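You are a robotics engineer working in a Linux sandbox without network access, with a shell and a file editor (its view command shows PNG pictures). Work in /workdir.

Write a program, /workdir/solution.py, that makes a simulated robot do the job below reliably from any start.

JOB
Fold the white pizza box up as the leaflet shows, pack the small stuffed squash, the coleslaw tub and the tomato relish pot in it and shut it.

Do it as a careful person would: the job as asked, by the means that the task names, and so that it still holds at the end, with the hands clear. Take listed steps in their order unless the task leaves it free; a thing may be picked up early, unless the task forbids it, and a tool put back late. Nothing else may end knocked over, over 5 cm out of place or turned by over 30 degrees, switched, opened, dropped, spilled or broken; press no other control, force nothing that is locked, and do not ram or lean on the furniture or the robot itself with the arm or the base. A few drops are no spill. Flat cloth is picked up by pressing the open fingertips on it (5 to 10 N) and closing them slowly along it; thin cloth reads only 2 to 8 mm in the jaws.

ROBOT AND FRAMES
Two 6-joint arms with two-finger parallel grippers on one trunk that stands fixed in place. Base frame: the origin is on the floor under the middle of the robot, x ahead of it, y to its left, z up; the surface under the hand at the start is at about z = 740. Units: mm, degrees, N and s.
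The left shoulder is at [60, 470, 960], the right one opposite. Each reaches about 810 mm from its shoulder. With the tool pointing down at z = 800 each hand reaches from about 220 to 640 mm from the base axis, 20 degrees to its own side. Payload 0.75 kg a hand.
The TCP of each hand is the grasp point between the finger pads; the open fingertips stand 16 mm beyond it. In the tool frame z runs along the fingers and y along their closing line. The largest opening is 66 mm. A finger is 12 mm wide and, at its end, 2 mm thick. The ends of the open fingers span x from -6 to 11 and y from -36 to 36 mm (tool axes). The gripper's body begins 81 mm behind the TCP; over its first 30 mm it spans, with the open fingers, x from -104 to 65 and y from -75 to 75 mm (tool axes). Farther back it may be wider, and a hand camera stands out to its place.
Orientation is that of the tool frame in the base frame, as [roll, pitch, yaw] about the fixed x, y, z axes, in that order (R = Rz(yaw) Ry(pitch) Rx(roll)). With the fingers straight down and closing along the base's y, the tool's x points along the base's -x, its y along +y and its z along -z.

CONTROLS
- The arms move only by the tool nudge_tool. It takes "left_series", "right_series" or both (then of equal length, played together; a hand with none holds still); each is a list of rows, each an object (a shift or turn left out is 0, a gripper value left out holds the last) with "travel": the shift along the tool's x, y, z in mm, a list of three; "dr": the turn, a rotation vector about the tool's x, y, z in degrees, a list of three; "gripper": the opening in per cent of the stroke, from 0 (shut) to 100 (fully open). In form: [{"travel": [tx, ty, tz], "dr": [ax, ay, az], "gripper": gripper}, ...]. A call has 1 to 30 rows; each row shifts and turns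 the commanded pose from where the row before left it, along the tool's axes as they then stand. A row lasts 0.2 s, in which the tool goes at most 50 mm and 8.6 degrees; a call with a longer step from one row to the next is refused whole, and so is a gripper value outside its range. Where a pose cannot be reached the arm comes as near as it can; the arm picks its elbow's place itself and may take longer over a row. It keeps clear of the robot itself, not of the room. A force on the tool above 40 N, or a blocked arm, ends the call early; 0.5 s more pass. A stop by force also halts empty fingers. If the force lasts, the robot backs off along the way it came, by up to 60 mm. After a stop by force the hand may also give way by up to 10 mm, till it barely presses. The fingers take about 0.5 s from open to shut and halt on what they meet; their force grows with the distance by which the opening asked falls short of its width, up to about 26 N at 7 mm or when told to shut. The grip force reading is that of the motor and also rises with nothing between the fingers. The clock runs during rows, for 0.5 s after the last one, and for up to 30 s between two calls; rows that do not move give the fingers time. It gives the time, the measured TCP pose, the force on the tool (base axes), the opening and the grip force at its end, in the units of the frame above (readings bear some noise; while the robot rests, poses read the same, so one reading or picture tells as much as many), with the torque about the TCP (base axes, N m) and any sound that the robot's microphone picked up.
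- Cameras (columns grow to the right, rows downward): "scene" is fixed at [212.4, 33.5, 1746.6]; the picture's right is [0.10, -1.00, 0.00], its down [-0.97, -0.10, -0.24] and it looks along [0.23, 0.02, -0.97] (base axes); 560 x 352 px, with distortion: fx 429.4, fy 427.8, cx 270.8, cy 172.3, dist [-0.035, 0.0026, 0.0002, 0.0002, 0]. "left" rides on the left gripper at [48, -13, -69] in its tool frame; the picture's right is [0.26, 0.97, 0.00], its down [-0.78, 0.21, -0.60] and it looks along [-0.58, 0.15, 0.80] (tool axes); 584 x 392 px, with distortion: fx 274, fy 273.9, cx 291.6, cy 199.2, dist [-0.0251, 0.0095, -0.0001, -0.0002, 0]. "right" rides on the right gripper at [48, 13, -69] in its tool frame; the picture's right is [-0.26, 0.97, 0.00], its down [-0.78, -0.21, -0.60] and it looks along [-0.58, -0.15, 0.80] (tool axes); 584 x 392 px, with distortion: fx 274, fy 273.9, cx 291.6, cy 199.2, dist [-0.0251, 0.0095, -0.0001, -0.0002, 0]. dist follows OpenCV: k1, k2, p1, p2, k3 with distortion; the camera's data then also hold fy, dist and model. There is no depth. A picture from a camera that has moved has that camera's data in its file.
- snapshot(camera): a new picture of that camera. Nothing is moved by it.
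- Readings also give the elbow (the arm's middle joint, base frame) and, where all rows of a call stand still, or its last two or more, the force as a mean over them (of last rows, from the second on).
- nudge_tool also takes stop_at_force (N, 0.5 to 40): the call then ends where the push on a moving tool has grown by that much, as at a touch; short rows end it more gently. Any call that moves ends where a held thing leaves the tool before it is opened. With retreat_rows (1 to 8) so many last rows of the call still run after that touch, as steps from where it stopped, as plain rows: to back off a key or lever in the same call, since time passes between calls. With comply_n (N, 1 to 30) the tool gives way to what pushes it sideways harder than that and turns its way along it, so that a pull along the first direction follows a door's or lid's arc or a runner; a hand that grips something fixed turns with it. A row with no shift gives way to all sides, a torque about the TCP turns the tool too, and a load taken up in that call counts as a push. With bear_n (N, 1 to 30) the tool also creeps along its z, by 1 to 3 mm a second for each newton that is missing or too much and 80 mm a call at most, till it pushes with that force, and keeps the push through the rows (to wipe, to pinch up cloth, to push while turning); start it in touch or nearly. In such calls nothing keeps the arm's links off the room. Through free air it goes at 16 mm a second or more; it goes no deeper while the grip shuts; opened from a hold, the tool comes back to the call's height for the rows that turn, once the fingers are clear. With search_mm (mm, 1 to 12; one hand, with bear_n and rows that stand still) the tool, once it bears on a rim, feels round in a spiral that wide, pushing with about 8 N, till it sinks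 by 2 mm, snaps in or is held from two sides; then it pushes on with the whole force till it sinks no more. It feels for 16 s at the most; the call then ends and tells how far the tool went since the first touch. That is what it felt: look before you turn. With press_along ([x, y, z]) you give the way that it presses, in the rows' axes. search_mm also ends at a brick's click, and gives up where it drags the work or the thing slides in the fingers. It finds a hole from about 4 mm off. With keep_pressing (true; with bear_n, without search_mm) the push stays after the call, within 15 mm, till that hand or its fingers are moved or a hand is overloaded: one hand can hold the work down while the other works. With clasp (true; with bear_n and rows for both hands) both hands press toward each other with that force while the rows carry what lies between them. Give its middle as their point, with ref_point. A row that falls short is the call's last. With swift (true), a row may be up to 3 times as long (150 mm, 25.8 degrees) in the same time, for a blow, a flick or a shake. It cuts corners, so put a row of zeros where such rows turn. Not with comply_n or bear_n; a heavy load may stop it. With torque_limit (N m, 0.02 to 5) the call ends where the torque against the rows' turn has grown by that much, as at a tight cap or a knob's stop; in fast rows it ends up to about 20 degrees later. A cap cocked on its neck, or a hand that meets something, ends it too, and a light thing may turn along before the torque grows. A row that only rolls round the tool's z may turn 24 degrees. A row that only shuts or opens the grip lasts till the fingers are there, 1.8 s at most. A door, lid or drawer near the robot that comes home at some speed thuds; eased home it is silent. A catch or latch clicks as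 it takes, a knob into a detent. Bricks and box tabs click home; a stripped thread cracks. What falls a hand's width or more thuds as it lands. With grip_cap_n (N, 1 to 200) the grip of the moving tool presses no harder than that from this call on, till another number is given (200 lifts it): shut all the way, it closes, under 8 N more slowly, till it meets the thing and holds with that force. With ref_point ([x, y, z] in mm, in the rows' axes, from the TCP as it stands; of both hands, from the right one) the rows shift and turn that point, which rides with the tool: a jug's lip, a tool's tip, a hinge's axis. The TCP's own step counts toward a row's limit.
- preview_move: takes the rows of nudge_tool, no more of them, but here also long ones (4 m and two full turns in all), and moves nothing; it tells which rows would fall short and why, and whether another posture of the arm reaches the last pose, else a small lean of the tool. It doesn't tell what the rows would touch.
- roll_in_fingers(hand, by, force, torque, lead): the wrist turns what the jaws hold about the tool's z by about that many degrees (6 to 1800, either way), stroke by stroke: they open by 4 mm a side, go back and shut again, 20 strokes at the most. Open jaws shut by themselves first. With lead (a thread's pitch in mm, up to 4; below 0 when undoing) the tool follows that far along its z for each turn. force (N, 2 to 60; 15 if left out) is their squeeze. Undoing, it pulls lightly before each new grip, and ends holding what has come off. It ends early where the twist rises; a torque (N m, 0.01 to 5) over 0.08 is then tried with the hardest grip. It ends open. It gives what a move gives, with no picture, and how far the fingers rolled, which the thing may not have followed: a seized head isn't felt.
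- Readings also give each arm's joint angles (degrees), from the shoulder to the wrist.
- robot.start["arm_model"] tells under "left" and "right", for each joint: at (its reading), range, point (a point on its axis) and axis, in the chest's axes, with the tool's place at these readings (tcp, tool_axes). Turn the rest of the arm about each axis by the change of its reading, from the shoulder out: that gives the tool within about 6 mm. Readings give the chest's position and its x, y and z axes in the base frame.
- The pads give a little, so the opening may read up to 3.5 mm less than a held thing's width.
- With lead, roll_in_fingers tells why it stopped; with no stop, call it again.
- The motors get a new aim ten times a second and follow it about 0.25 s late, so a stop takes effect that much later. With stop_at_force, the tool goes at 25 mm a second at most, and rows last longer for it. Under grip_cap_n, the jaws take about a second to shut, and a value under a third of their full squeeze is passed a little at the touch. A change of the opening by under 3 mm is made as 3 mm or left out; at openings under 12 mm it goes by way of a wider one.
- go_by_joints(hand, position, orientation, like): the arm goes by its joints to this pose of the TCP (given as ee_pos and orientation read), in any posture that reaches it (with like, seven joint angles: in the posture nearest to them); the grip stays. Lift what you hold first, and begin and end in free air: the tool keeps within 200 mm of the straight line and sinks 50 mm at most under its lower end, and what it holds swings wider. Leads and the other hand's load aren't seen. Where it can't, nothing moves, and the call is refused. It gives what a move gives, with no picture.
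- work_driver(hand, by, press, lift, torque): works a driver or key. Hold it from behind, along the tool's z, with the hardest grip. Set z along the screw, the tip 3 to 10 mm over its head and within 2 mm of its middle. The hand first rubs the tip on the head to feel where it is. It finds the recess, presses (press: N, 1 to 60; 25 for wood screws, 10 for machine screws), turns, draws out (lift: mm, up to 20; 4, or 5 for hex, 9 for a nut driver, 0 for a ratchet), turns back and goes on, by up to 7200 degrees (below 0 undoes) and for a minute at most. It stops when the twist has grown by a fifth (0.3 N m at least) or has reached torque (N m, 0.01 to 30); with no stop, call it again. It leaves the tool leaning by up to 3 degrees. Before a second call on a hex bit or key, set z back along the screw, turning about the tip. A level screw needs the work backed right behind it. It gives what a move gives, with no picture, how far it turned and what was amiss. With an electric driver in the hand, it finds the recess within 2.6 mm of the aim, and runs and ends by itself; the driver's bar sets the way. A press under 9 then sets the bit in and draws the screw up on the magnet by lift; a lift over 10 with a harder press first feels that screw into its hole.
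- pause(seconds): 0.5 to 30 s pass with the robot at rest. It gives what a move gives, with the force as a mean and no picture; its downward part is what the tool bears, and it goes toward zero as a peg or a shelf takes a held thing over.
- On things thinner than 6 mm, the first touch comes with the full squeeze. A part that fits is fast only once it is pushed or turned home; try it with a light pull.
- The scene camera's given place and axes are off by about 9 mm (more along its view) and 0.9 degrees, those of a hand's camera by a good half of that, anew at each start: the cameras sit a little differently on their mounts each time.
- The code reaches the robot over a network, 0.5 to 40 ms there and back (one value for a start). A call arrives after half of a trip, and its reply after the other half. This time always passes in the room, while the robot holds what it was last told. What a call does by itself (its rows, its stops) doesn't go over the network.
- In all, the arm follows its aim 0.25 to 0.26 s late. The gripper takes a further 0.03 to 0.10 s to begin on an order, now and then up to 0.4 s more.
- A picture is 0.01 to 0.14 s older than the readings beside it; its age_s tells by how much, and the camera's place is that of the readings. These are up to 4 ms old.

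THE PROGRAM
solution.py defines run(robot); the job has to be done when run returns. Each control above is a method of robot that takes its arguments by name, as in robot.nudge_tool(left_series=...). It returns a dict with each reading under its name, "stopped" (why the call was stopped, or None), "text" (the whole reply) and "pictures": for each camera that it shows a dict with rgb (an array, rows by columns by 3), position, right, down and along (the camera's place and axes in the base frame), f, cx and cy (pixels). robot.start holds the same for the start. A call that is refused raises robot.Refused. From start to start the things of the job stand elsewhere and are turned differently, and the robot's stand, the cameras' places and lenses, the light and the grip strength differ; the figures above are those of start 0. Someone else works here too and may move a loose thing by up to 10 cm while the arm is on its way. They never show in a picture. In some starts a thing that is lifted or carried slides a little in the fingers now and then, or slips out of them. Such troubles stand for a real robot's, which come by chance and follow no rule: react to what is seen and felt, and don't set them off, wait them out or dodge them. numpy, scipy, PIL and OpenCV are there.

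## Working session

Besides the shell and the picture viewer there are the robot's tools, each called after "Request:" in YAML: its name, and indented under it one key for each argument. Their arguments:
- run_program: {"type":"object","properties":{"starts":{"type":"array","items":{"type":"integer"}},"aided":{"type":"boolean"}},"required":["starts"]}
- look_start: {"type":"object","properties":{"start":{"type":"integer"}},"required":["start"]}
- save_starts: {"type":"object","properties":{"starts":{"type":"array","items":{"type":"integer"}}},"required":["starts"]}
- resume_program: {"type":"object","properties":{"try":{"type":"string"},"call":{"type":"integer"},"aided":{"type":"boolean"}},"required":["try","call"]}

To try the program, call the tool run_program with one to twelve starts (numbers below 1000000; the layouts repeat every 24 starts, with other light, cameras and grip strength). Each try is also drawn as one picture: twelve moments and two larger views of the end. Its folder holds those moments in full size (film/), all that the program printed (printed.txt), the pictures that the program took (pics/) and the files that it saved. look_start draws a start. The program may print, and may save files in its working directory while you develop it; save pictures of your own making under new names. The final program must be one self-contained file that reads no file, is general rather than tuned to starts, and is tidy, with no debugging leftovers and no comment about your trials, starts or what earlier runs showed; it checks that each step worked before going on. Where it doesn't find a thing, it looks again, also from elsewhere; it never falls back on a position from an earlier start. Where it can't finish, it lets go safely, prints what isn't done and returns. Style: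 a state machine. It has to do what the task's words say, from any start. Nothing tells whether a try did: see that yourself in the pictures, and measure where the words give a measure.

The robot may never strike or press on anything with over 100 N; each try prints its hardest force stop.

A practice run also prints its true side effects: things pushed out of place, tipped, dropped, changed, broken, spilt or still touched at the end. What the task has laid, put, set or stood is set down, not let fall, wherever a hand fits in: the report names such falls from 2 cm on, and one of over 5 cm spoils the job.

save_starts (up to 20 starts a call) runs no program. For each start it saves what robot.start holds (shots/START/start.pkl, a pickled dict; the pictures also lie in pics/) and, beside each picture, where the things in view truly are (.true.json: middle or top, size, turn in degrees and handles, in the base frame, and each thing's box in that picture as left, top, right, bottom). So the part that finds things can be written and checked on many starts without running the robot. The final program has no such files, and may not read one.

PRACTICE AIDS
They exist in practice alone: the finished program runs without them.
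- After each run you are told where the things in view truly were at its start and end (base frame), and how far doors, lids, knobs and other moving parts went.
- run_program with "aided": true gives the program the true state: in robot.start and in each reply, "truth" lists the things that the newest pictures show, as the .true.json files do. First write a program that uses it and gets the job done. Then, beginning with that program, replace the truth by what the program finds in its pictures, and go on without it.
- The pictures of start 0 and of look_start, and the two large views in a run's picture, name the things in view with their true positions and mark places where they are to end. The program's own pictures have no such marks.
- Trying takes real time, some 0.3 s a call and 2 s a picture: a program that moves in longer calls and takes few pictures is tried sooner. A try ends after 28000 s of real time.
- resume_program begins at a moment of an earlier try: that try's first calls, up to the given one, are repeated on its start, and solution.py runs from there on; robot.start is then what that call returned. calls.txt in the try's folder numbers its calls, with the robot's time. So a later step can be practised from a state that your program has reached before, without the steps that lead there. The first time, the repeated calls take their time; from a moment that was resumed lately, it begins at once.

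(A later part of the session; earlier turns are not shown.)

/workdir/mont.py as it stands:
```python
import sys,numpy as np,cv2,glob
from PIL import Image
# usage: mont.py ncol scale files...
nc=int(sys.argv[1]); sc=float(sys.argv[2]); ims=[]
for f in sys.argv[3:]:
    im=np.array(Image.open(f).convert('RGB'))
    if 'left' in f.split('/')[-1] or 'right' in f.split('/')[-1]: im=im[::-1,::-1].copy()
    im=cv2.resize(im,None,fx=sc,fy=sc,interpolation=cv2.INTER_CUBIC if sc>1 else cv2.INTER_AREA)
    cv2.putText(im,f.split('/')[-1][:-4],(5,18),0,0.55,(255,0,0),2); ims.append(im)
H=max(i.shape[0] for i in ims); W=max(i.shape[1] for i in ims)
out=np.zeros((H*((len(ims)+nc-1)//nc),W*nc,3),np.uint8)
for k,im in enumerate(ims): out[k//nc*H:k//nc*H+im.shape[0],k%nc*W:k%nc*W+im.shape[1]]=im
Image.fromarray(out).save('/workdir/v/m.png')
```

Request:
run_program:
  starts: [12]

```text
start 12: the program ran to its end; ended at 173 s after 169 calls; force stops 0; side effects: none; picture: runs/006_start12/film.png
truly, at the start (base frame, mm): white pizza box middle [422.0, -164.0, 741.0], turned -180.0 degrees; small stuffed squash middle [593.0, 152.0, 768.0], turned -86.0 degrees; white pizza box inside top [422.0, -165.0, 743.0], turned -180.0 degrees; coleslaw tub middle [473.0, 145.0, 769.0], turned -86.0 degrees; tomato relish pot middle [396.0, 140.0, 765.0], turned -86.0 degrees; cherry cheese board middle [518.0, 147.0, 745.0], turned -86.0 degrees; white pizza box right side middle [296.0, -164.0, 741.0], turned to -0.0 degrees (shut 90.0, open 0.0); white pizza box back wall middle [422.0, -275.0, 741.0], turned to -0.0 degrees (shut 90.0, open 0.0); white pizza box front wall middle [422.0, -53.0, 741.0], turned to -0.0 degrees (shut 90.0, open 0.0);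 white pizza box right back ear middle [296.0, -275.0, 741.0], turned to 0.0 degrees (shut 90.0, open 0.0); white pizza box right front ear middle [296.0, -52.0, 741.0], turned to -0.0 degrees (shut 90.0, open 0.0); white pizza box wall top middle [421.0, -25.0, 741.0], turned to -0.0 degrees (shut 90.0, open 0.0); white pizza box left side middle [548.0, -163.0, 741.0], turned to 0.0 degrees (shut 90.0, open 0.0); white pizza box inner wall middle [421.0, 3.0, 741.0], turned to -0.0 degrees (shut 90.0, open 0.0); white pizza box left back ear middle [548.0, -274.0, 741.0], turned to 0.0 degrees (shut 90.0, open 0.0); white pizza box left front ear middle [548.0, -51.0, 741.0], turned to -0.0 degrees (shut 90.0, open 0.0)
truly, at the end (base frame, mm): white pizza box middle [422.0, -164.0, 741.0], turned -180.0 degrees; small stuffed squash middle [593.0, 152.0, 768.0], turned -86.0 degrees; white pizza box inside top [422.0, -165.0, 743.0], turned -180.0 degrees; coleslaw tub middle [473.0, 145.0, 769.0], turned -86.0 degrees; tomato relish pot middle [396.0, 140.0, 765.0], turned -86.0 degrees; white pizza box right back ear middle [296.0, -275.0, 741.0], turned to 0.0 degrees (shut 90.0, open 0.0); white pizza box back wall middle [422.0, -275.0, 741.0], turned to -0.0 degrees (shut 90.0, open 0.0); white pizza box right lid wing middle [306.0, -385.0, 741.0], turned to 0.0 degrees (shut 90.0, open 0.0); white pizza box lid middle [422.0, -381.0, 741.0], turned to 0.0 degrees (shut 90.0, open 0.0); white pizza box right side middle [296.0, -164.0, 741.0], turned to -0.0 degrees (shut 90.0, open 0.0); cherry cheese board middle [518.0, 147.0, 745.0], turned -86.0 degrees; white pizza box left back ear middle [548.0, -274.0, 741.0], turned to 0.0 degrees (shut 90.0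, open 0.0); white pizza box lid flap middle [423.0, -483.0, 741.0], turned to 0.0 degrees (shut 90.0, open 0.0); white pizza box left lid wing middle [538.0, -384.0, 741.0], turned to 0.0 degrees (shut 90.0, open 0.0); white pizza box inner wall middle [421.0, 3.0, 741.0], turned to -0.0 degrees (shut 90.0, open 0.0); white pizza box left side middle [548.0, -163.0, 741.0], turned to 0.0 degrees (shut 90.0, open 0.0)
truly, parts that move: white pizza box right side turns from 90 (shut) to 0 (open) degrees: -0 at the start, -0 to -0 on the way, -0 at the end; white pizza box back wall turns from 90 (shut) to 0 (open) degrees: -0 at the start, -0 to -0 on the way, -0 at the end; white pizza box front wall turns from 90 (shut) to 0 (open) degrees: -0 at the start, -0 to -0 on the way, -0 at the end; white pizza box right back ear turns from 90 (shut) to 0 (open) degrees: 0 at the start, 0 to 0 on the way, 0 at the end; white pizza box right front ear turns from 90 (shut) to 0 (open) degrees: -0 at the start, -0 to -0 on the way, -0 at the end; white pizza box wall top turns from 90 (shut) to 0 (open) degrees: -0 at the start, -0 to -0 on the way, -0 at the end; white pizza box left side turns from 90 (shut) to 0 (open) degrees: 0 at the start, 0 to 0 on the way, 0 at the end; white pizza box inner wall turns from 90 (shut) to 0 (open) degrees: -0 at the start, -0 to -0 on the way, -0 at the end
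```

```bash
cd /workdir; cat > dev/fr.py <<'E'
import pickle,numpy as np,glob
from scipy.spatial.transform import Rotation as Rot
np.set_printoptions(precision=2,suppress=True,linewidth=200)
def rpy(o): return Rot.from_euler('xyz',o,degrees=True).as_matrix()
st,log=pickle.load(open(sorted(glob.glob('runs/*/log.pkl'))[-1],'rb'))
def fk(M,q):
    R=np.eye(3); t=np.zeros(3); J=[]
    for k in range(7):
        if k==2: continue
        a=np.array(M['axis'][k]); a=a/np.linalg.norm(a); p=np.array(M['point'][k]); Q=Rot.from_rotvec(a*np.radians(q[k]-M['at'][k])).as_matrix()
        J.append((R@a,R@p+t+[0,0,960])); t=t+R@(p-Q@p); R=R@Q
    p=R@M['tcp']+t+[0,0,960]
    return p,R@np.array(M['tool_axes']).T,np.array([np.r_[np.cross(a,p-o)*np.pi/180,a] for a,o in J]).T
for h in['right']:
    prev=None
    for n,(cmd,rd) in enumerate(log[:38]):
        q=np.array(rd[h+'_joint angles']); p,R,J=fk(st['arm_model'][h],q)
        e=np.r_[cmd[h][0]-rd[h+'_ee_pos'],Rot.from_matrix(cmd[h][1]@rpy(rd[h+'_orientation']).T).as_rotvec(degrees=True)]
        dq=np.linalg.solve(J,e); qc=np.delete(q,2)+dq
        if prev is not None: print(n%12,'dcmd',(qc-prev).round(1),'lag',dq,'e',e[:3].round(1))
        prev=qc
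E
python3 dev/fr.py
```

```text
1 dcmd [ 0.1 -0.2  0.5 -0.1 -0.4  0.1] lag [ 0.02  0.11  0.17 -0.27  0.03 -0.06] e [-0.5 -1.3 -1.2]
2 dcmd [ 0.1 -0.2  0.7 -0.  -0.3  0.2] lag [ 0.09 -0.12  0.78 -0.28 -0.2   0.05] e [-2.4 -1.9 -1.9]
3 dcmd [ 0.1 -0.2  0.5  0.1 -0.4  0.2] lag [ 0.07 -0.33  0.71 -0.22 -0.19  0.06] e [-1.9 -1.5 -0.1]
4 dcmd [ 0.  -0.2  0.7  0.1 -0.4  0.2] lag [ 0.12 -0.58  0.71 -0.13 -0.2   0.13] e [-1.8 -0.7  1.8]
5 dcmd [ 0.1 -0.2  0.5  0.  -0.3  0. ] lag [ 0.09 -0.75  0.62 -0.12 -0.23  0.04] e [-0.9 -0.3  3.3]
6 dcmd [-0.2  0.7 -0.9 -0.1  0.2 -0.2] lag [-0.13 -0.04 -0.15 -0.21 -0.06 -0.13] e [ 1.8 -0.8  0.8]
7 dcmd [-0.2  0.8 -1.1 -0.1  0.2 -0.2] lag [-0.02  0.28  0.1  -0.27 -0.26  0.11] e [ 0.4 -1.  -2.6]
8 dcmd [-0.2  0.8 -1.1 -0.1  0.4 -0.3] lag [-0.1   0.35  0.1  -0.38 -0.29  0.05] e [ 0.9 -1.8 -3.2]
9 dcmd [-0.3  0.8 -1.1 -0.1  0.3 -0.3] lag [-0.08  0.31  0.12 -0.46 -0.21  0.06] e [ 0.8 -2.1 -2.7]
10 dcmd [-0.2  0.8 -1.1 -0.   0.3 -0.3] lag [-0.19  0.4  -0.04 -0.5  -0.17 -0.05] e [ 1.7 -2.6 -2.9]
11 dcmd [ 0.1 -0.1  0.1 -0.  -0.1  0.1] lag [-0.09  0.2   0.22 -0.51 -0.29  0.09] e [ 0.9 -2.3 -2.4]
0 dcmd [  5.  -17.6  27.2  -9.  -43.4 -18.8] lag [ 0.1  -0.87  0.48 -0.74 -0.28  0.34] e [ 0.5 -0.4  5.5]
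1 dcmd [ 0.2  0.2 -0.2 -0.   0.   0.2] lag [ 0.29 -0.6   0.25 -0.79 -0.26  0.56] e [0.4 1.3 4.4]
2 dcmd [ 0.2  0.3 -0.3  0.   0.1  0.2] lag [ 0.26 -0.32 -0.   -0.66 -0.17  0.62] e [0.9 1.7 3.2]
3 dcmd [ 0.2  0.2 -0.1 -0.1  0.   0.3] lag [ 0.11 -0.13 -0.04 -0.55 -0.25  0.5 ] e [1.4 1.  1.8]
4 dcmd [ 0.1  0.3 -0.2 -0.1 -0.   0.2] lag [ 0.16  0.13 -0.2  -0.54 -0.27  0.45] e [1.6 1.6 0.5]
5 dcmd [ 0.1  0.3 -0.3  0.   0.1  0.2] lag [ 0.09  0.46 -0.33 -0.5  -0.19  0.32] e [ 1.8  1.1 -1.7]
6 dcmd [ 0.5  0.2 -0.7 -0.   0.5  0.3] lag [ 0.11  0.57 -0.38 -0.5  -0.12  0.43] e [ 1.6  1.2 -2.4]
7 dcmd [ 0.4  0.1 -0.5  0.1  0.5  0.2] lag [ 0.12  0.51 -0.33 -0.36 -0.12  0.33] e [ 1.2  1.3 -2.2]
8 dcmd [ 0.5  0.2 -0.6 -0.   0.5  0.3] lag [ 0.17  0.47 -0.37 -0.36 -0.01  0.46] e [ 0.9  1.6 -1.8]
9 dcmd [ 0.4  0.2 -0.6  0.1  0.6  0.2] lag [ 0.14  0.46 -0.37 -0.24 -0.01  0.44] e [ 0.8  1.5 -1.8]
10 dcmd [ 0.4  0.2 -0.6  0.1  0.5  0.3] lag [ 0.13  0.2  -0.08 -0.15 -0.16  0.4 ] e [ 0.   1.2 -1.1]
11 dcmd [ 0.1 -0.  -0.   0.   0.  -0. ] lag [ 0.12  0.18 -0.01 -0.13 -0.11  0.37] e [-0.4  0.8 -1.3]
0 dcmd [-13.9 -10.2  10.6  22.5   9.4  -9.7] lag [-0.12 -0.99  0.87 -0.09 -0.23  0.19] e [-2.2 -2.4  3.1]
1 dcmd [ 0.1 -0.2 -0.1  0.1  0.3  0.1] lag [-0.   -0.96  0.73 -0.22 -0.2   0.37] e [-1.7 -1.7  3.5]
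2 dcmd [ 0.3 -0.2  0.1  0.   0.2  0.3] lag [ 0.08 -0.9   0.68 -0.22 -0.21  0.54] e [-1.8 -1.1  3.3]
3 dcmd [ 0.1 -0.2 -0.  -0.1  0.1  0.2] lag [ 0.17 -0.98  0.64 -0.48 -0.26  0.47] e [-1.3 -1.   4. ]
4 dcmd [ 0.2 -0.2 -0.1  0.   0.3  0.2] lag [ 0.23 -0.89  0.58 -0.47 -0.2   0.52] e [-1.5 -0.6  3.6]
5 dcmd [ 0.3 -0.3 -0.   0.   0.2  0.3] lag [ 0.19 -0.84  0.44 -0.46 -0.    0.47] e [-1.3 -0.8  3.9]
6 dcmd [-0.5 -0.2 -0.1 -0.   0.4 -0.5] lag [-0.23 -0.87  0.28 -0.48  0.09 -0.03] e [ 0.8 -3.   4.8]
7 dcmd [-0.3 -0.3 -0.1 -0.   0.5 -0.4] lag [-0.15 -0.89  0.23 -0.49  0.06  0.05] e [ 0.9 -2.4  5.1]
8 dcmd [-0.5 -0.3 -0.1 -0.   0.3 -0.5] lag [-0.13 -0.9   0.09 -0.51  0.01 -0.02] e [ 1.7 -1.9  5.8]
9 dcmd [-0.5 -0.3 -0.1  0.1  0.4 -0.4] lag [-0.22 -1.14 -0.   -0.45 -0.06 -0.14] e [ 2.9 -1.7  7.9]
10 dcmd [-0.4 -0.2 -0.2 -0.1  0.4 -0.4] lag [-0.16 -0.8  -0.2  -0.52 -0.02  0.05] e [ 3.2 -1.4  6.3]
11 dcmd [ 0.  -0.  -0.1  0.   0.1  0. ] lag [-0.13 -0.72 -0.15 -0.5  -0.04  0.07] e [ 2.8 -1.3  5.6]
0 dcmd [-9.9  0.9  8.7 18.2  2.  18. ] lag [-0.16  0.24  0.4  -0.61 -0.25  0.47] e [-1.4 -3.4 -3.6]
1 dcmd [ 0.1 -0.3  0.   0.1  0.2  0.1] lag [-0.1  -0.03  0.31 -0.51 -0.08  0.49] e [-1.2 -2.6 -1.4]
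```

```bash
cd /workdir
cat > dev/lib1.py <<'E'
import numpy as np, cv2, json, pickle
from scipy.spatial.transform import Rotation as Rot
np.set_printoptions(precision=1,suppress=True,linewidth=200)
def rpy(o): return Rot.from_euler('xyz',o,degrees=True).as_matrix()
def rv(v): return Rot.from_rotvec(np.array(v,float),degrees=True).as_matrix()
def rvec(R): return Rot.from_matrix(R).as_rotvec(degrees=True)
def unit(v): v=np.array(v,float); return v/np.linalg.norm(v)
def frame(z,y):
    z=unit(z); y=np.array(y,float); y=unit(y-z*(y@z)); return np.column_stack([np.cross(y,z),y,z])
DOWN=frame([0,0,-1],[0,1,0])
def tipv(side,op): return np.array([4.6,side*op/2,14.6])
class Bot:
    def __init__(s,robot):
        s.r=robot; s.last=robot.start; s.dp={'left':np.zeros(3),'right':np.array([.4,.6,-1.3])}; s.dR={'left':np.eye(3),'right':rv([1.1,.44,-2.36])}
        s.cmd={h:s.pose(h) for h in('left','right')}; s.watch=[]
    def pose(s,h): return np.array(s.last[h+'_ee_pos'])+s.dp[h],s.dR[h]@rpy(s.last[h+'_orientation'])
    def tip(s,h,side):
        p,R=s.pose(h); return p+R@tipv(side,s.last[h+'_opening'])
    def rows(s,h,wps,step=30,turn=6):
        p,R=s.cmd[h]; out=[]
        for w in wps:
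            q=p if w[0] is None else np.array(w[0],float); Q=R if len(w)<2 or w[1] is None else w[1]; g=w[2] if len(w)>2 else None
            d=rvec(R.T@Q)
            n=max(1,int(np.ceil(max(np.linalg.norm(q-p)/step,np.linalg.norm(d)/turn))))
            dp=(q-p)/n
            for i in range(n):
                row={'travel':((s.dR[h].T@R).T@dp).tolist(),'dr':(d/n).tolist()}
                if g is not None: row['gripper']=float(np.clip(g/.66,0,100))
                R=R@rv(d/n); p=p+dp; out.append((row,p,R))
        return out
    def go(s,left=None,right=None,step=30,turn=7,tag='',**kw):
        ser={h:s.rows(h,w,step,turn) for h,w in(('left',left),('right',right)) if w}
        n=max(len(v) for v in ser.values())
        for h,v in ser.items():
            while len(v)<n: v.append(({'travel':[0,0,0]},v[-1][1],v[-1][2]))
        for i in range(0,n,30):
            s.last=s.r.nudge_tool(**{h+'_series':[x[0] for x in v[i:i+30]] for h,v in ser.items()},**kw)
            for h,v in ser.items(): s.cmd[h]=v[min(i+29,n-1)][1:]
            if s.last['stopped']:
                print('STOP',s.last['stopped'])
                for h in ser: s.cmd[h]=s.pose(h)
                break
        extra=[l for l in s.last['text'].split('\n') if not l.startswith(('left','right','chest','time','truth'))]
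        if tag is not None:
          for h in ser:
            p,R=s.pose(h); print(tag,h[0],'e',p-s.cmd[h][0],'tips',s.tip(h,1),s.tip(h,-1),'F',s.last[h+'_contact_force'],'op',s.last[h+'_opening'],s.last[h+'_gripper_force'],s.tr(),*extra)
        return s.last
    def tr(s):
        T={t['name'][16:]:t for t in s.last.get('truth',[]) if t['name'].startswith('white')}
        return ' '.join([f"{n}={T[n]['now']:.0f}" for n in T if abs(T[n].get('now',0))>=1]+([f"box{T['']['centre']},{T['']['yaw']},{T['']['tilt']}"] if '' in T else []))
    def settle(s,h,p,R,n=2):
        for i in range(n):
            q,Q=s.pose(h); s.go(**{h:[(s.cmd[h][0]+p-q,R@Q.T@s.cmd[h][1])]},tag=None)
    def snap(s,c):
        r=s.r.snapshot(camera=c); s.last=r; return r['pictures'][c]
E
cat > dev/e4.py <<'E'
def run(robot):
    b=Bot(robot); C=np.array([422,-164,740.])
    b.go(right=[([380,-400,950],rv([0,20,0])@DOWN)],left=[([330,200,900],DOWN)]); b.snap('right')
    # lid flap: outer finger is -y
    op=60; R=rv([1.7,0,0])@DOWN
    inner=C+[0,-339.2-3+op,2.8]
    p=inner-R@tipv(1,op)
    b.go(right=[(p+[0,0,12],R,op)]); b.settle('right',p+[0,0,10],R)
    for k in range(5): b.go(right=[(b.cmd['right'][0]+[0,0,-4],None)],tag='down')
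    b.snap('right')
    b.go(right=[(None,None,0)]*4,grip_cap_n=3,tag='shut')
    b.go(right=[(None,None)]*3,tag='wait')
    piv=b.tip('right',1)+b.cmd['right'][0]-b.pose('right')[0]
    def turn(a):
        p,R=b.cmd['right']; Q=rv([-a,0,0]); b.go(right=[(piv+Q@(p-piv),Q@R)],turn=3,tag='turn%d'%a)
    for a in[3,3,6,6,6,6,10]: turn(a)
    b.snap('right'); b.snap('scene')
    b.go(right=[(None,None,66)]*2,tag='open')
    b.go(right=[(b.cmd['right'][0]+[0,0,60],None)],tag='up')
    b.last=robot.pause(seconds=3); print(b.tr())
E
cat dev/lib1.py dev/e4.py > solution.py
```

```text
(no output)
```

Request:
run_program:
  starts: [12]
  aided: true

```text
start 12: the program ran to its end; ended at 31 s after 25 calls; force stops 1, the hardest at 40 N; side effects: none; picture: runs/007_start12/film.png
truly, at the start (base frame, mm): white pizza box middle [422.0, -164.0, 741.0], turned -180.0 degrees; small stuffed squash middle [593.0, 152.0, 768.0], turned -86.0 degrees; white pizza box inside top [422.0, -165.0, 743.0], turned -180.0 degrees; coleslaw tub middle [473.0, 145.0, 769.0], turned -86.0 degrees; tomato relish pot middle [396.0, 140.0, 765.0], turned -86.0 degrees; cherry cheese board middle [518.0, 147.0, 745.0], turned -86.0 degrees; white pizza box right side middle [296.0, -164.0, 741.0], turned to -0.0 degrees (shut 90.0, open 0.0); white pizza box back wall middle [422.0, -275.0, 741.0], turned to -0.0 degrees (shut 90.0, open 0.0); white pizza box front wall middle [422.0, -53.0, 741.0], turned to -0.0 degrees (shut 90.0, open 0.0); white pizza box right back ear middle [296.0, -275.0, 741.0], turned to 0.0 degrees (shut 90.0, open 0.0); white pizza box right front ear middle [296.0, -52.0, 741.0], turned to -0.0 degrees (shut 90.0, open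 0.0); white pizza box wall top middle [421.0, -25.0, 741.0], turned to -0.0 degrees (shut 90.0, open 0.0); white pizza box left side middle [548.0, -163.0, 741.0], turned to 0.0 degrees (shut 90.0, open 0.0); white pizza box inner wall middle [421.0, 3.0, 741.0], turned to -0.0 degrees (shut 90.0, open 0.0); white pizza box left back ear middle [548.0, -274.0, 741.0], turned to 0.0 degrees (shut 90.0, open 0.0); white pizza box left front ear middle [548.0, -51.0, 741.0], turned to -0.0 degrees (shut 90.0, open 0.0)
truly, at the end (base frame, mm): white pizza box middle [423.0, -169.0, 742.0], turned -180.0 degrees; small stuffed squash middle [593.0, 152.0, 768.0], turned -86.0 degrees; white pizza box inside top [423.0, -171.0, 743.0], turned -180.0 degrees; coleslaw tub middle [473.0, 145.0, 769.0], turned -86.0 degrees; tomato relish pot middle [396.0, 140.0, 765.0], turned -86.0 degrees; white pizza box lid flap middle [425.0, -488.0, 742.0], turned to 1.4 degrees (shut 90.0, open 0.0); white pizza box lid middle [424.0, -387.0, 741.0], turned to 0.0 degrees (shut 90.0, open 0.0); white pizza box right lid wing middle [308.0, -390.0, 742.0], turned to 0.2 degrees (shut 90.0, open 0.0); white pizza box left lid wing middle [540.0, -389.0, 742.0], turned to 0.2 degrees (shut 90.0, open 0.0); white pizza box back wall middle [424.0, -281.0, 742.0], turned to -0.0 degrees (shut 90.0, open 0.0); white pizza box right back ear middle [298.0, -281.0, 742.0], turned to -0.0 degrees (shut 90.0, open 0.0); white pizza box left back ear middle [549.0, -280.0, 742.0], turned to -0.0 degrees (shut 90.0, open 0.0); cherry cheese board middle [518.0, 147.0, 745.0], turned -86.0 degrees; white pizza box inner wall middle [422.0, -3.0, 742.0], turned to 0.0 degrees (shut 90.0,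 open 0.0); white pizza box wall top middle [422.0, -30.0, 742.0], turned to 0.0 degrees (shut 90.0, open 0.0); white pizza box right front ear middle [296.0, -58.0, 742.0], turned to 0.0 degrees (shut 90.0, open 0.0)
truly, parts that move: white pizza box right side turns from 90 (shut) to 0 (open) degrees: -0 at the start, -0 to -0 on the way, -0 at the end; white pizza box back wall turns from 90 (shut) to 0 (open) degrees: -0 at the start, -0.1 to -0 on the way, -0 at the end; white pizza box front wall turns from 90 (shut) to 0 (open) degrees: -0 at the start, -0 to -0 on the way, -0 at the end; white pizza box right back ear turns from 90 (shut) to 0 (open) degrees: 0 at the start, 0 to 0 on the way, -0 at the end; white pizza box right front ear turns from 90 (shut) to 0 (open) degrees: -0 at the start, -0 to -0 on the way, 0 at the end; white pizza box wall top turns from 90 (shut) to 0 (open) degrees: -0 at the start, -0 to -0 on the way, 0 at the end; white pizza box left side turns from 90 (shut) to 0 (open) degrees: 0 at the start, 0 to 0 on the way, 0 at the end; white pizza box inner wall turns from 90 (shut) to 0 (open) degrees: -0 at the start, -0 to -0 on the way, 0 at the end
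anded pose is now the measured one
down r e [0. 0. 0.] tips [ 420.6 -447.6  743.2] [ 421.7 -507.7  741.5] F [-2.3, 0.5, 7.3] op 60.1 0.0 box[422.0, -164.0, 742.0],-180.0,0 stops so far: 1, the hardest at 40 N stopped in row 1 (right hand): the force on the tool passed its limit at 40 N (the readings are from after the stop); the commanded pose is now the measured one
shut r e [ 0.4  1.4 -0.2] tips [ 421.1 -450.7  742.8] [ 422.  -501.8  741.4] F [-2.3, -0.5, 3.5] op 51.1 2.4 box[423.0, -164.0, 742.0],-180.0,0 stops so far: 1, the hardest at 40 N
wait r e [ 0.4  1.4 -0.2] tips [ 421.1 -450.7  742.8] [ 422.  -501.8  741.4] F [-1.8, 0.4, 2.9] op 51.1 2.1 box[423.0, -164.0, 742.0],-180.0,0 stops so far: 1, the hardest at 40 N
turn3 r e [0.8 2.2 0.1] tips [ 421.6 -451.4  743.2] [ 422.4 -499.4  744.2] F [0.3, 1.5, 2.9] op 48.0 0.6 lid flap=1 box[423.0, -165.0, 742.0],-180.0,0 stops so far: 1, the hardest at 40 N
turn3 r e [ 1.7  3.8 -0.2] tips [ 422.6 -455.9  743.4] [ 423.2 -491.7  746.1] F [1.0, 1.4, 2.5] op 35.9 0.9 lid flap=1 box[423.0, -169.0, 741.0],-180.0,0 stops so far: 1, the hardest at 40 N
turn6 r e [ 0.9 -0.4  0.4] tips [ 422.  -470.4  746.7] [ 422.2 -485.   749.4] F [-0.2, 0.0, 0.5] op 14.8 0.1 lid flap=1 box[423.0, -171.0, 742.0],-180.0,0 stops so far: 1, the hardest at 40 N
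turn6 r e [-1.5 -0.8  0.4] tips [ 419.6 -477.5  750.6] [ 419.6 -477.5  750.6] F [-2.6, -0.7, 1.1] op 0.0 0.0 lid flap=1 box[423.0, -171.0, 742.0],-180.0,0 stops so far: 1, the hardest at 40 N
turn6 r e [-2.5 -0.8  0.1] tips [ 418.6 -476.5  752.9] [ 418.6 -476.5  752.9] F [-3.8, -0.7, 1.8] op 0.0 0.0 lid flap=1 box[423.0, -171.0, 742.0],-180.0,0 stops so far: 1, the hardest at 40 N
turn6 r e [-1.9 -1.7 -0.1] tips [ 419.2 -476.3  755.1] [ 419.2 -476.3  755.1] F [-2.2, -0.6, 2.1] op 0.0 0.0 lid flap=1 box[423.0, -171.0, 742.0],-180.0,0 stops so far: 1, the hardest at 40 N
turn10 r e [-1.5 -1.7  1.2] tips [ 419.6 -473.8  760.1] [ 419.6 -473.8  760.1] F [-3.1, -1.1, 1.7] op 0.0 0.1 lid flap=1 box[423.0, -171.0, 742.0],-180.0,0 stops so far: 1, the hardest at 40 N
open r e [ 0.1 -8.4  6.7] tips [ 420.6 -456.1  745.6] [ 421.7 -505.3  786. ] F [-6.8, -4.9, 14.0] op 63.6 0.0 lid flap=1 box[423.0, -170.0, 742.0],-180.0,0 stops so far: 1, the hardest at 40 N
up r e [-2.9 -1.1 -6. ] tips [ 417.2 -447.7  792.4] [ 418.8 -498.9  833.8] F [0.4, -0.3, -2.1] op 65.9 0.0 lid flap=1 box[423.0, -169.0, 742.0],-180.0,0 stops so far: 1, the hardest at 40 N
lid flap=1 box[423.0, -169.0, 742.0],-180.0,0
```

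```bash
cd /workdir; d=$(ls -d runs/* | tail -1); head -8 $d/printed.txt; python3 mont.py 2 1 $(ls $d/pics/*.png | tail -n +4)
```

```text
 l e [ 1.6 -2.3 -3.9] tips [327.  230.8 881.9] [326.7 164.9 881.2] F [3.3, -2.6, -0.3] op 65.9 0.1 box[422.0, -164.0, 741.0],-180.0,0
 r e [1.8 1.8 2. ] tips [ 372.8 -365.   940.3] [ 372.5 -430.9  939.2] F [1.2, -0.6, 0.3] op 65.9 0.1 box[422.0, -164.0, 741.0],-180.0,0
 r e [2.3 4.4 5.3] tips [ 424.3 -441.6  760.4] [ 424.5 -501.6  757.9] F [1.2, 0.3, 0.5] op 60.1 0.0 box[422.0, -164.0, 741.0],-180.0,0
down r e [0.2 3.8 1.8] tips [ 419.4 -447.4  745.9] [ 419.  -507.5  744.2] F [-1.3, -0.5, 1.4] op 60.1 0.1 box[422.0, -164.0, 741.0],-180.0,0
down r e [0.1 3.8 3. ] tips [ 419.3 -447.4  743.1] [ 418.9 -507.5  741.4] F [-3.4, 0.2, 6.7] op 60.1 0.2 box[422.0, -164.0, 741.0],-180.0,0
down r e [0.5 3.7 6.6] tips [ 419.6 -447.7  742.7] [ 419.5 -507.4  741. ] F [-7.7, -0.4, 18.8] op 59.7 0.1 box[422.0, -164.0, 741.0],-180.0,0
down r e [ 0.9  3.8 10.5] tips [ 419.7 -447.5  742.6] [ 420.2 -507.6  740.9] F [-12.9, -0.4, 28.4] op 60.1 0.1 box[422.0, -164.0, 741.0],-180.0,0
STOP stopped in row 1 (right hand): the force on the tool passed its limit at 40 N (the readings are from after the stop); the commanded pose is now the measured one
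```

View /workdir/v/m.png

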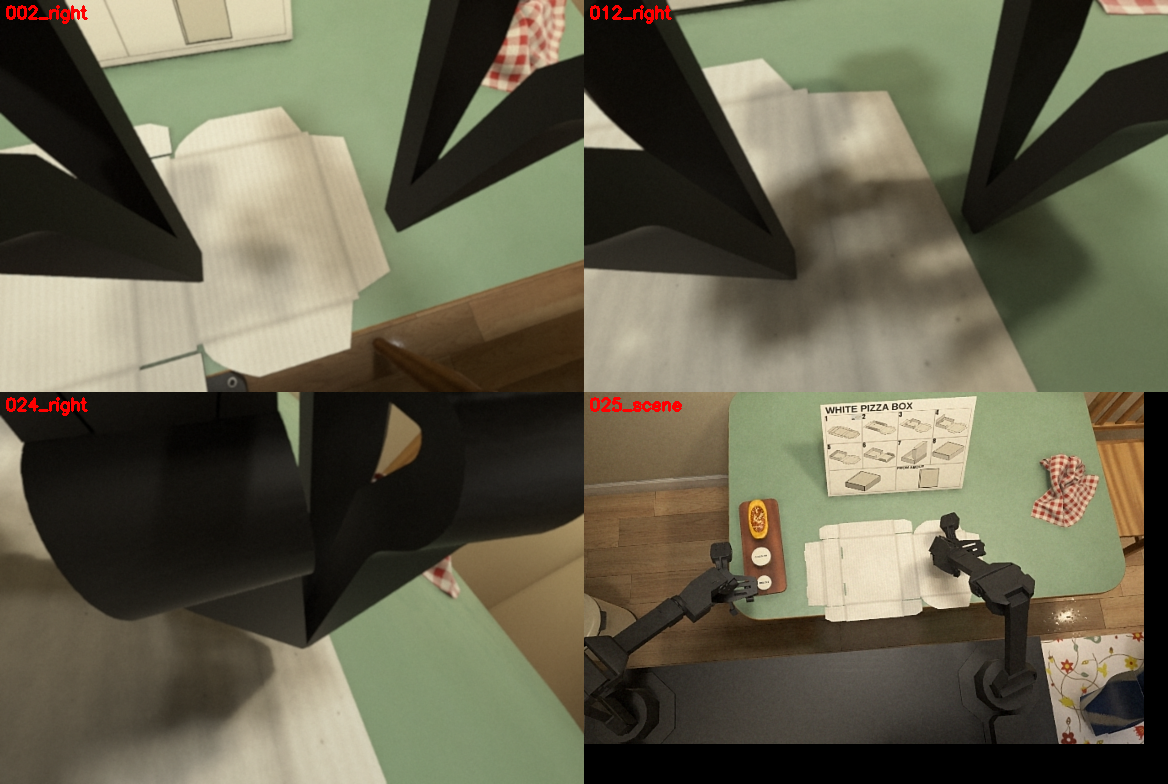

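```bash
cd /workdir
python3 - <<'E'
s=open('dev/lib1.py').read()
s=s.replace("class Bot:","""def print(*a):
    with open('out.txt','a') as f: f.write(' '.join(str(x) for x in a)+'\\n')
class Bot:""").replace("('left','right','chest','time','truth')","('left','right','chest','time','truth','stops so')")
open('dev/lib1.py','w').write(s)
E
cat > dev/e4.py <<'E'
def box(b):
    t=[t for t in b.last['truth'] if t['name']=='white pizza box'][0]; return np.array([*t['centre'][:2],740.])
def straddle(b,edge,out,op,cap,tilt,depth,turns):
    out=np.array(out,float); ax=np.cross(out,[0,0,1.])
    R=frame([0,0,-1],-out); R=rv(-ax*tilt)@R
    inner=edge+out*(3-op)+[0,0,2.8]
    p=inner-R@tipv(1,op)
    b.go(right=[(p+[0,0,40],R,op),(p+[0,0,12],R,op)],tag=None); b.settle('right',p+[0,0,6],R,1)
    b.go(right=[(b.cmd['right'][0]+p-b.pose('right')[0]-[0,0,depth],None)],step=3,tag='down')
    b.go(right=[(None,None,0)]*4,grip_cap_n=cap,tag='shut')
    piv=b.tip('right',1)+b.cmd['right'][0]-b.pose('right')[0]
    for a in turns:
        p,R=b.cmd['right']; Q=rv(ax*a); b.go(right=[(piv+Q@(p-piv),Q@R)],turn=2,tag='turn%d'%a)
        if b.last['right_opening']<25: break
def run(robot):
    b=Bot(robot)
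    b.go(right=[([380,-400,950],rv([0,20,0])@DOWN)],left=[([330,200,900],DOWN)],tag=None); b.snap('right')
    straddle(b,box(b)+[0,-339.2,0],[0,-1,0],56,5,2.5,4,[3,3,6,6,6,6,10])
    b.snap('right'); b.snap('scene')
    b.go(right=[(b.cmd['right'][0]+[0,-5,10],None,60)]*2,tag='open')
    b.go(right=[(b.cmd['right'][0]+[0,0,60],None)],tag='up')
    b.last=robot.pause(seconds=3); print(b.tr())
    straddle(b,box(b)+[137.5,-230,0],[1,0,0],56,8,2.5,5,[3,3,6,6,6,6,10])
    b.snap('right'); b.snap('scene')
    b.go(right=[(b.cmd['right'][0]+[5,0,10],None,60)]*2,tag='open')
    b.go(right=[(b.cmd['right'][0]+[0,0,60],None)],tag='up')
    b.last=robot.pause(seconds=3); print(b.tr())
E
cat dev/lib1.py dev/e4.py > solution.py; cat > last.sh <<'E'
#!/bin/bash
# show out.txt of last run and montage of its pictures
cd /workdir; d=$(ls -d runs/* | tail -1); echo $d; cat $d/out.txt; python3 mont.py ${1:-3} ${2:-0.8} $(ls $d/pics/*.png | grep -v '/000_')
E
chmod +x last.sh
```

```text
(no output)
```

Request:
run_program:
  starts: [12]
  aided: true

```text
start 12: the program ran to its end; ended at 46 s after 27 calls; force stops 0; side effects: none; picture: runs/008_start12/film.png
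truly, at the start (base frame, mm): white pizza box middle [422.0, -164.0, 741.0], turned -180.0 degrees; small stuffed squash middle [593.0, 152.0, 768.0], turned -86.0 degrees; white pizza box inside top [422.0, -165.0, 743.0], turned -180.0 degrees; coleslaw tub middle [473.0, 145.0, 769.0], turned -86.0 degrees; tomato relish pot middle [396.0, 140.0, 765.0], turned -86.0 degrees; cherry cheese board middle [518.0, 147.0, 745.0], turned -86.0 degrees; white pizza box right side middle [296.0, -164.0, 741.0], turned to -0.0 degrees (shut 90.0, open 0.0); white pizza box back wall middle [422.0, -275.0, 741.0], turned to -0.0 degrees (shut 90.0, open 0.0); white pizza box front wall middle [422.0, -53.0, 741.0], turned to -0.0 degrees (shut 90.0, open 0.0); white pizza box right back ear middle [296.0, -275.0, 741.0], turned to 0.0 degrees (shut 90.0, open 0.0); white pizza box right front ear middle [296.0, -52.0, 741.0], turned to -0.0 degrees (shut 90.0, open 0.0); white pizza box wall top middle [421.0, -25.0, 741.0], turned to -0.0 degrees (shut 90.0, open 0.0); white pizza box left side middle [548.0, -163.0, 741.0], turned to 0.0 degrees (shut 90.0, open 0.0); white pizza box inner wall middle [421.0, 3.0, 741.0], turned to -0.0 degrees (shut 90.0, open 0.0); white pizza box left back ear middle [548.0, -274.0, 741.0], turned to 0.0 degrees (shut 90.0, open 0.0); white pizza box left front ear middle [548.0, -51.0, 741.0], turned to -0.0 degrees (shut 90.0, open 0.0)
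truly, at the end (base frame, mm): white pizza box middle [434.0, -176.0, 742.0], turned 179.0 degrees; small stuffed squash middle [593.0, 152.0, 768.0], turned -86.0 degrees; white pizza box inside top [434.0, -177.0, 743.0], turned 179.0 degrees; coleslaw tub middle [473.0, 145.0, 769.0], turned -86.0 degrees; tomato relish pot middle [396.0, 140.0, 765.0], turned -86.0 degrees; white pizza box left lid wing middle [547.0, -398.0, 742.0], turned to 0.8 degrees (shut 90.0, open 0.0); white pizza box lid middle [431.0, -393.0, 741.0], turned to 0.1 degrees (shut 90.0, open 0.0); white pizza box left back ear middle [558.0, -288.0, 742.0], turned to 0.2 degrees (shut 90.0, open 0.0); white pizza box lid flap middle [429.0, -494.0, 742.0], turned to 1.2 degrees (shut 90.0, open 0.0); white pizza box back wall middle [432.0, -287.0, 742.0], turned to -0.1 degrees (shut 90.0, open 0.0); white pizza box right lid wing middle [315.0, -394.0, 742.0], turned to 0.3 degrees (shut 90.0, open 0.0); white pizza box left side middle [560.0, -178.0, 742.0], turned to 0.1 degrees (shut 90.0, open 0.0); cherry cheese board middle [518.0, 147.0, 745.0], turned -86.0 degrees; pizza box leaflet middle [759.0, -271.0, 873.0], turned -90.0 degrees; white pizza box right back ear middle [306.0, -285.0, 742.0], turned to -0.0 degrees (shut 90.0, open 0.0); white pizza box inner wall middle [436.0, -9.0, 742.0], turned to 0.0 degrees (shut 90.0, open 0.0)
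truly, parts that move: white pizza box right side turns from 90 (shut) to 0 (open) degrees: -0 at the start, -0 to -0 on the way, -0 at the end; white pizza box back wall turns from 90 (shut) to 0 (open) degrees: -0 at the start, -0.1 to -0 on the way, -0.1 at the end; white pizza box front wall turns from 90 (shut) to 0 (open) degrees: -0 at the start, -0 to -0 on the way, -0 at the end; white pizza box right back ear turns from 90 (shut) to 0 (open) degrees: 0 at the start, 0 to 0 on the way, -0 at the end; white pizza box right front ear turns from 90 (shut) to 0 (open) degrees: -0 at the start, -0 to -0 on the way, 0 at the end; white pizza box wall top turns from 90 (shut) to 0 (open) degrees: -0 at the start, -0 to -0 on the way, 0 at the end; white pizza box left side turns from 90 (shut) to 0 (open) degrees: 0 at the start, 0 to 0.1 on the way, 0.1 at the end; white pizza box inner wall turns from 90 (shut) to 0 (open) degrees: -0 at the start, -0 to -0 on the way, 0 at the end
```

```bash
cd /workdir; ./last.sh
```

```text
runs/008_start12
down r e [3.5 6.1 8.6] tips [ 422.4 -449.6  742.5] [ 422.7 -505.7  739.9] F [-7.4, 0.5, 20.2] op 56.2 0.1 box[422.0, -164.0, 741.0],-180.0,0
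shut r e [3.7 8.1 8.6] tips [ 422.5 -449.3  742.5] [ 422.9 -501.9  739.9] F [-7.0, 2.3, 20.8] op 52.6 4.0 box[422.0, -164.0, 741.0],-180.0,0
turn3 r e [4.1 8.  8.6] tips [ 422.9 -449.6  742.6] [ 423.4 -501.9  742.6] F [-7.5, 2.4, 23.0] op 52.3 4.0 lid flap=4 box[422.0, -164.0, 741.0],-180.0,0
turn3 r e [5.2 9.3 9.3] tips [ 423.9 -449.6  743.2] [ 424.7 -499.4  746. ] F [-6.0, 5.2, 19.1] op 49.9 2.5 lid flap=1 box[422.0, -164.0, 741.0],-180.0,0
turn6 r e [ 5.9 17.   7.9] tips [ 425.  -452.   743.6] [ 425.4 -480.9  748.2] F [-3.5, 6.7, 17.2] op 29.2 1.7 lid flap=1 box[423.0, -167.0, 742.0],-180.0,0
turn6 r e [ 5.2 11.3  5.2] tips [ 424.3 -465.5  744.3] [ 424.4 -477.6  747.6] F [0.2, 3.5, 6.9] op 12.5 0.4 lid flap=1 box[424.0, -180.0, 742.0],180.0,0
open r e [ 5.1 -3.2  1.5] tips [ 424.5 -463.   744.3] [ 423.8 -519.3  760.3] F [1.5, -3.3, 7.2] op 58.5 0.0 lid flap=1 box[425.0, -177.0, 742.0],180.0,0
up r e [-4.4  2.3 -8.1] tips [ 414.  -456.9  794.8] [ 414.4 -514.4  810.9] F [0.3, -0.8, -2.4] op 59.7 0.1 lid flap=1 box[424.0, -176.0, 742.0],179.0,0
lid flap=1 box[424.0, -176.0, 742.0],179.0,0
down r e [-2.4  3.   6. ] tips [ 509.5 -405.3  742.6] [ 566.3 -405.2  740.2] F [-9.3, -0.9, 11.1] op 56.9 3.0 lid flap=1 box[424.0, -176.0, 742.0],180.0,0
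shut r e [-0.7  4.1  6.4] tips [ 513.9 -404.3  742.8] [ 565.4 -404.   740.8] F [-7.9, -1.6, 11.3] op 51.5 6.7 lid flap=1 box[427.0, -176.0, 742.0],180.0,0
turn3 r e [1.2 4.4 6.3] tips [ 515.8 -404.1  742.8] [ 567.3 -403.7  743.4] F [-3.2, 0.7, 15.3] op 51.5 7.1 left lid wing=4 lid flap=1 box[429.0, -176.0, 742.0],180.0,0
turn3 r e [1.5 5.2 6.3] tips [ 522.3 -403.3  743.1] [ 561.6 -402.9  745.8] F [-4.5, 0.9, 8.1] op 39.4 1.4 lid flap=1 box[434.0, -176.0, 742.0],-180.0,0
turn6 r e [2.3 5.3 4.2] tips [ 534.7 -403.   743.6] [ 550.1 -402.9  746.4] F [0.4, 0.7, 1.1] op 15.6 0.0 lid flap=1 box[441.0, -178.0, 742.0],-179.0,0
open r e [-3.9  4.1 -2. ] tips [ 511.3 -404.5  744. ] [ 570.6 -403.9  753.5] F [-2.6, -0.8, -0.4] op 60.1 0.0 lid flap=1 box[434.0, -176.0, 742.0],179.0,0
up r e [ -5.9   3.8 -11.2] tips [ 509.  -404.8  795.3] [ 568.5 -404.3  803.8] F [-0.1, -0.3, -2.5] op 60.1 0.1 lid flap=1 box[434.0, -176.0, 742.0],179.0,0
lid flap=1 box[434.0, -176.0, 742.0],179.0,0
```

```bash
cd /workdir; cat > dev/e4.py <<'E'
def box(b):
    t=[t for t in b.last['truth'] if t['name']=='white pizza box'][0]; return np.array([*t['centre'][:2],740.])
def straddle(b,edge,out,op,cap,tilt,depth,turns,bias):
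    out=np.array(out,float); ax=np.cross(out,[0,0,1.])
    R=frame([0,0,-1],-out); R=rv(-ax*tilt)@R
    inner=edge+out*(3-op)+[0,0,2.8]
    p=inner-R@tipv(1,op)
    b.go(right=[(p+[0,0,40],R,op),(p+[0,0,12],R,op)],tag=None); b.settle('right',p+[0,0,6],R,1)
    b.go(right=[(b.cmd['right'][0]+p-b.pose('right')[0]-[0,0,2],None)],step=3,tag='down')
    b.go(right=[(b.pose('right')[0]-[0,0,depth]-out*bias,None)],step=3,tag='bias')
    b.go(right=[(None,None,0)]*4,grip_cap_n=cap,tag='shut')
    piv=b.tip('right',1)+b.cmd['right'][0]-b.pose('right')[0]
    for a in turns:
        p,R=b.cmd['right']; Q=rv(ax*a); b.go(right=[(piv+Q@(p-piv),Q@R)],turn=2,tag='turn%d'%a)
        if b.last['right_opening']<25: break
def run(robot):
    b=Bot(robot)
    b.go(right=[([380,-400,950],rv([0,20,0])@DOWN)],left=[([330,200,900],DOWN)],tag=None); b.snap('right')
    straddle(b,box(b)+[0,-339.2,0],[0,-1,0],60,10,2.5,6,[2,2,2,3,3,6,6,6,10],10)
    b.snap('right')
    b.go(right=[(b.cmd['right'][0]+[0,-10,10],None,60)]*2,tag='open')
    b.go(right=[(b.cmd['right'][0]+[0,0,60],None)],tag='up')
    b.last=robot.pause(seconds=3); print(b.tr())
    straddle(b,box(b)+[137.5,-230,0],[1,0,0],60,14,2.5,7,[2,2,2,3,3,6,6,6,10],5)
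    b.snap('right')
    b.go(right=[(b.cmd['right'][0]+[5,0,10],None,60)]*2,tag='open')
    b.go(right=[(b.cmd['right'][0]+[0,0,60],None)],tag='up')
    b.last=robot.pause(seconds=3); print(b.tr())
E
cat dev/lib1.py dev/e4.py > solution.py
```

```text
(no output)
```

Request:
run_program:
  starts: [12]
  aided: true

```text
start 12: the program ran to its end; ended at 53 s after 32 calls; force stops 0; side effects: none; picture: runs/009_start12/film.png
truly, at the start (base frame, mm): white pizza box middle [422.0, -164.0, 741.0], turned -180.0 degrees; small stuffed squash middle [593.0, 152.0, 768.0], turned -86.0 degrees; white pizza box inside top [422.0, -165.0, 743.0], turned -180.0 degrees; coleslaw tub middle [473.0, 145.0, 769.0], turned -86.0 degrees; tomato relish pot middle [396.0, 140.0, 765.0], turned -86.0 degrees; cherry cheese board middle [518.0, 147.0, 745.0], turned -86.0 degrees; white pizza box right side middle [296.0, -164.0, 741.0], turned to -0.0 degrees (shut 90.0, open 0.0); white pizza box back wall middle [422.0, -275.0, 741.0], turned to -0.0 degrees (shut 90.0, open 0.0); white pizza box front wall middle [422.0, -53.0, 741.0], turned to -0.0 degrees (shut 90.0, open 0.0); white pizza box right back ear middle [296.0, -275.0, 741.0], turned to 0.0 degrees (shut 90.0, open 0.0); white pizza box right front ear middle [296.0, -52.0, 741.0], turned to -0.0 degrees (shut 90.0, open 0.0); white pizza box wall top middle [421.0, -25.0, 741.0], turned to -0.0 degrees (shut 90.0, open 0.0); white pizza box left side middle [548.0, -163.0, 741.0], turned to 0.0 degrees (shut 90.0, open 0.0); white pizza box inner wall middle [421.0, 3.0, 741.0], turned to -0.0 degrees (shut 90.0, open 0.0); white pizza box left back ear middle [548.0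, -274.0, 741.0], turned to 0.0 degrees (shut 90.0, open 0.0); white pizza box left front ear middle [548.0, -51.0, 741.0], turned to -0.0 degrees (shut 90.0, open 0.0)
truly, at the end (base frame, mm): white pizza box middle [419.0, -150.0, 742.0], turned 177.0 degrees; small stuffed squash middle [593.0, 152.0, 768.0], turned -86.0 degrees; white pizza box inside top [419.0, -152.0, 743.0], turned 177.0 degrees; coleslaw tub middle [473.0, 145.0, 769.0], turned -86.0 degrees; tomato relish pot middle [396.0, 140.0, 765.0], turned -86.0 degrees; white pizza box left lid wing middle [524.0, -376.0, 742.0], turned to 0.3 degrees (shut 90.0, open 0.0); white pizza box left back ear middle [539.0, -267.0, 742.0], turned to 0.0 degrees (shut 90.0, open 0.0); white pizza box lid middle [408.0, -367.0, 741.0], turned to 0.0 degrees (shut 90.0, open 0.0); white pizza box lid flap middle [403.0, -468.0, 746.0], turned to 13.8 degrees (shut 90.0, open 0.0); white pizza box back wall middle [413.0, -261.0, 742.0], turned to -0.0 degrees (shut 90.0, open 0.0); white pizza box left side middle [545.0, -157.0, 742.0], turned to 0.1 degrees (shut 90.0, open 0.0); cherry cheese board middle [518.0, 147.0, 745.0], turned -86.0 degrees; pizza box leaflet middle [759.0, -271.0, 873.0], turned -90.0 degrees; white pizza box right lid wing middle [292.0, -364.0, 742.0], turned to 0.2 degrees (shut 90.0, open 0.0); white pizza box inner wall middle [428.0, 16.0, 742.0], turned to -0.0 degrees (shut 90.0, open 0.0); white pizza box wall top middle [426.0, -11.0, 742.0], turned to 0.0 degrees (shut 90.0, open 0.0)
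truly, parts that move: white pizza box right side turns from 90 (shut) to 0 (open) degrees: -0 at the start, -0 to -0 on the way, -0 at the end; white pizza box back wall turns from 90 (shut) to 0 (open) degrees: -0 at the start, -0.1 to -0 on the way, -0 at the end; white pizza box front wall turns from 90 (shut) to 0 (open) degrees: -0 at the start, -0 to -0 on the way, -0 at the end; white pizza box right back ear turns from 90 (shut) to 0 (open) degrees: 0 at the start, 0 to 0 on the way, -0 at the end; white pizza box right front ear turns from 90 (shut) to 0 (open) degrees: -0 at the start, -0 to -0 on the way, 0 at the end; white pizza box wall top turns from 90 (shut) to 0 (open) degrees: -0 at the start, -0 to -0 on the way, 0 at the end; white pizza box left side turns from 90 (shut) to 0 (open) degrees: 0 at the start, 0 to 0.1 on the way, 0.1 at the end; white pizza box inner wall turns from 90 (shut) to 0 (open) degrees: -0 at the start, -0 to -0 on the way, -0 at the end
```

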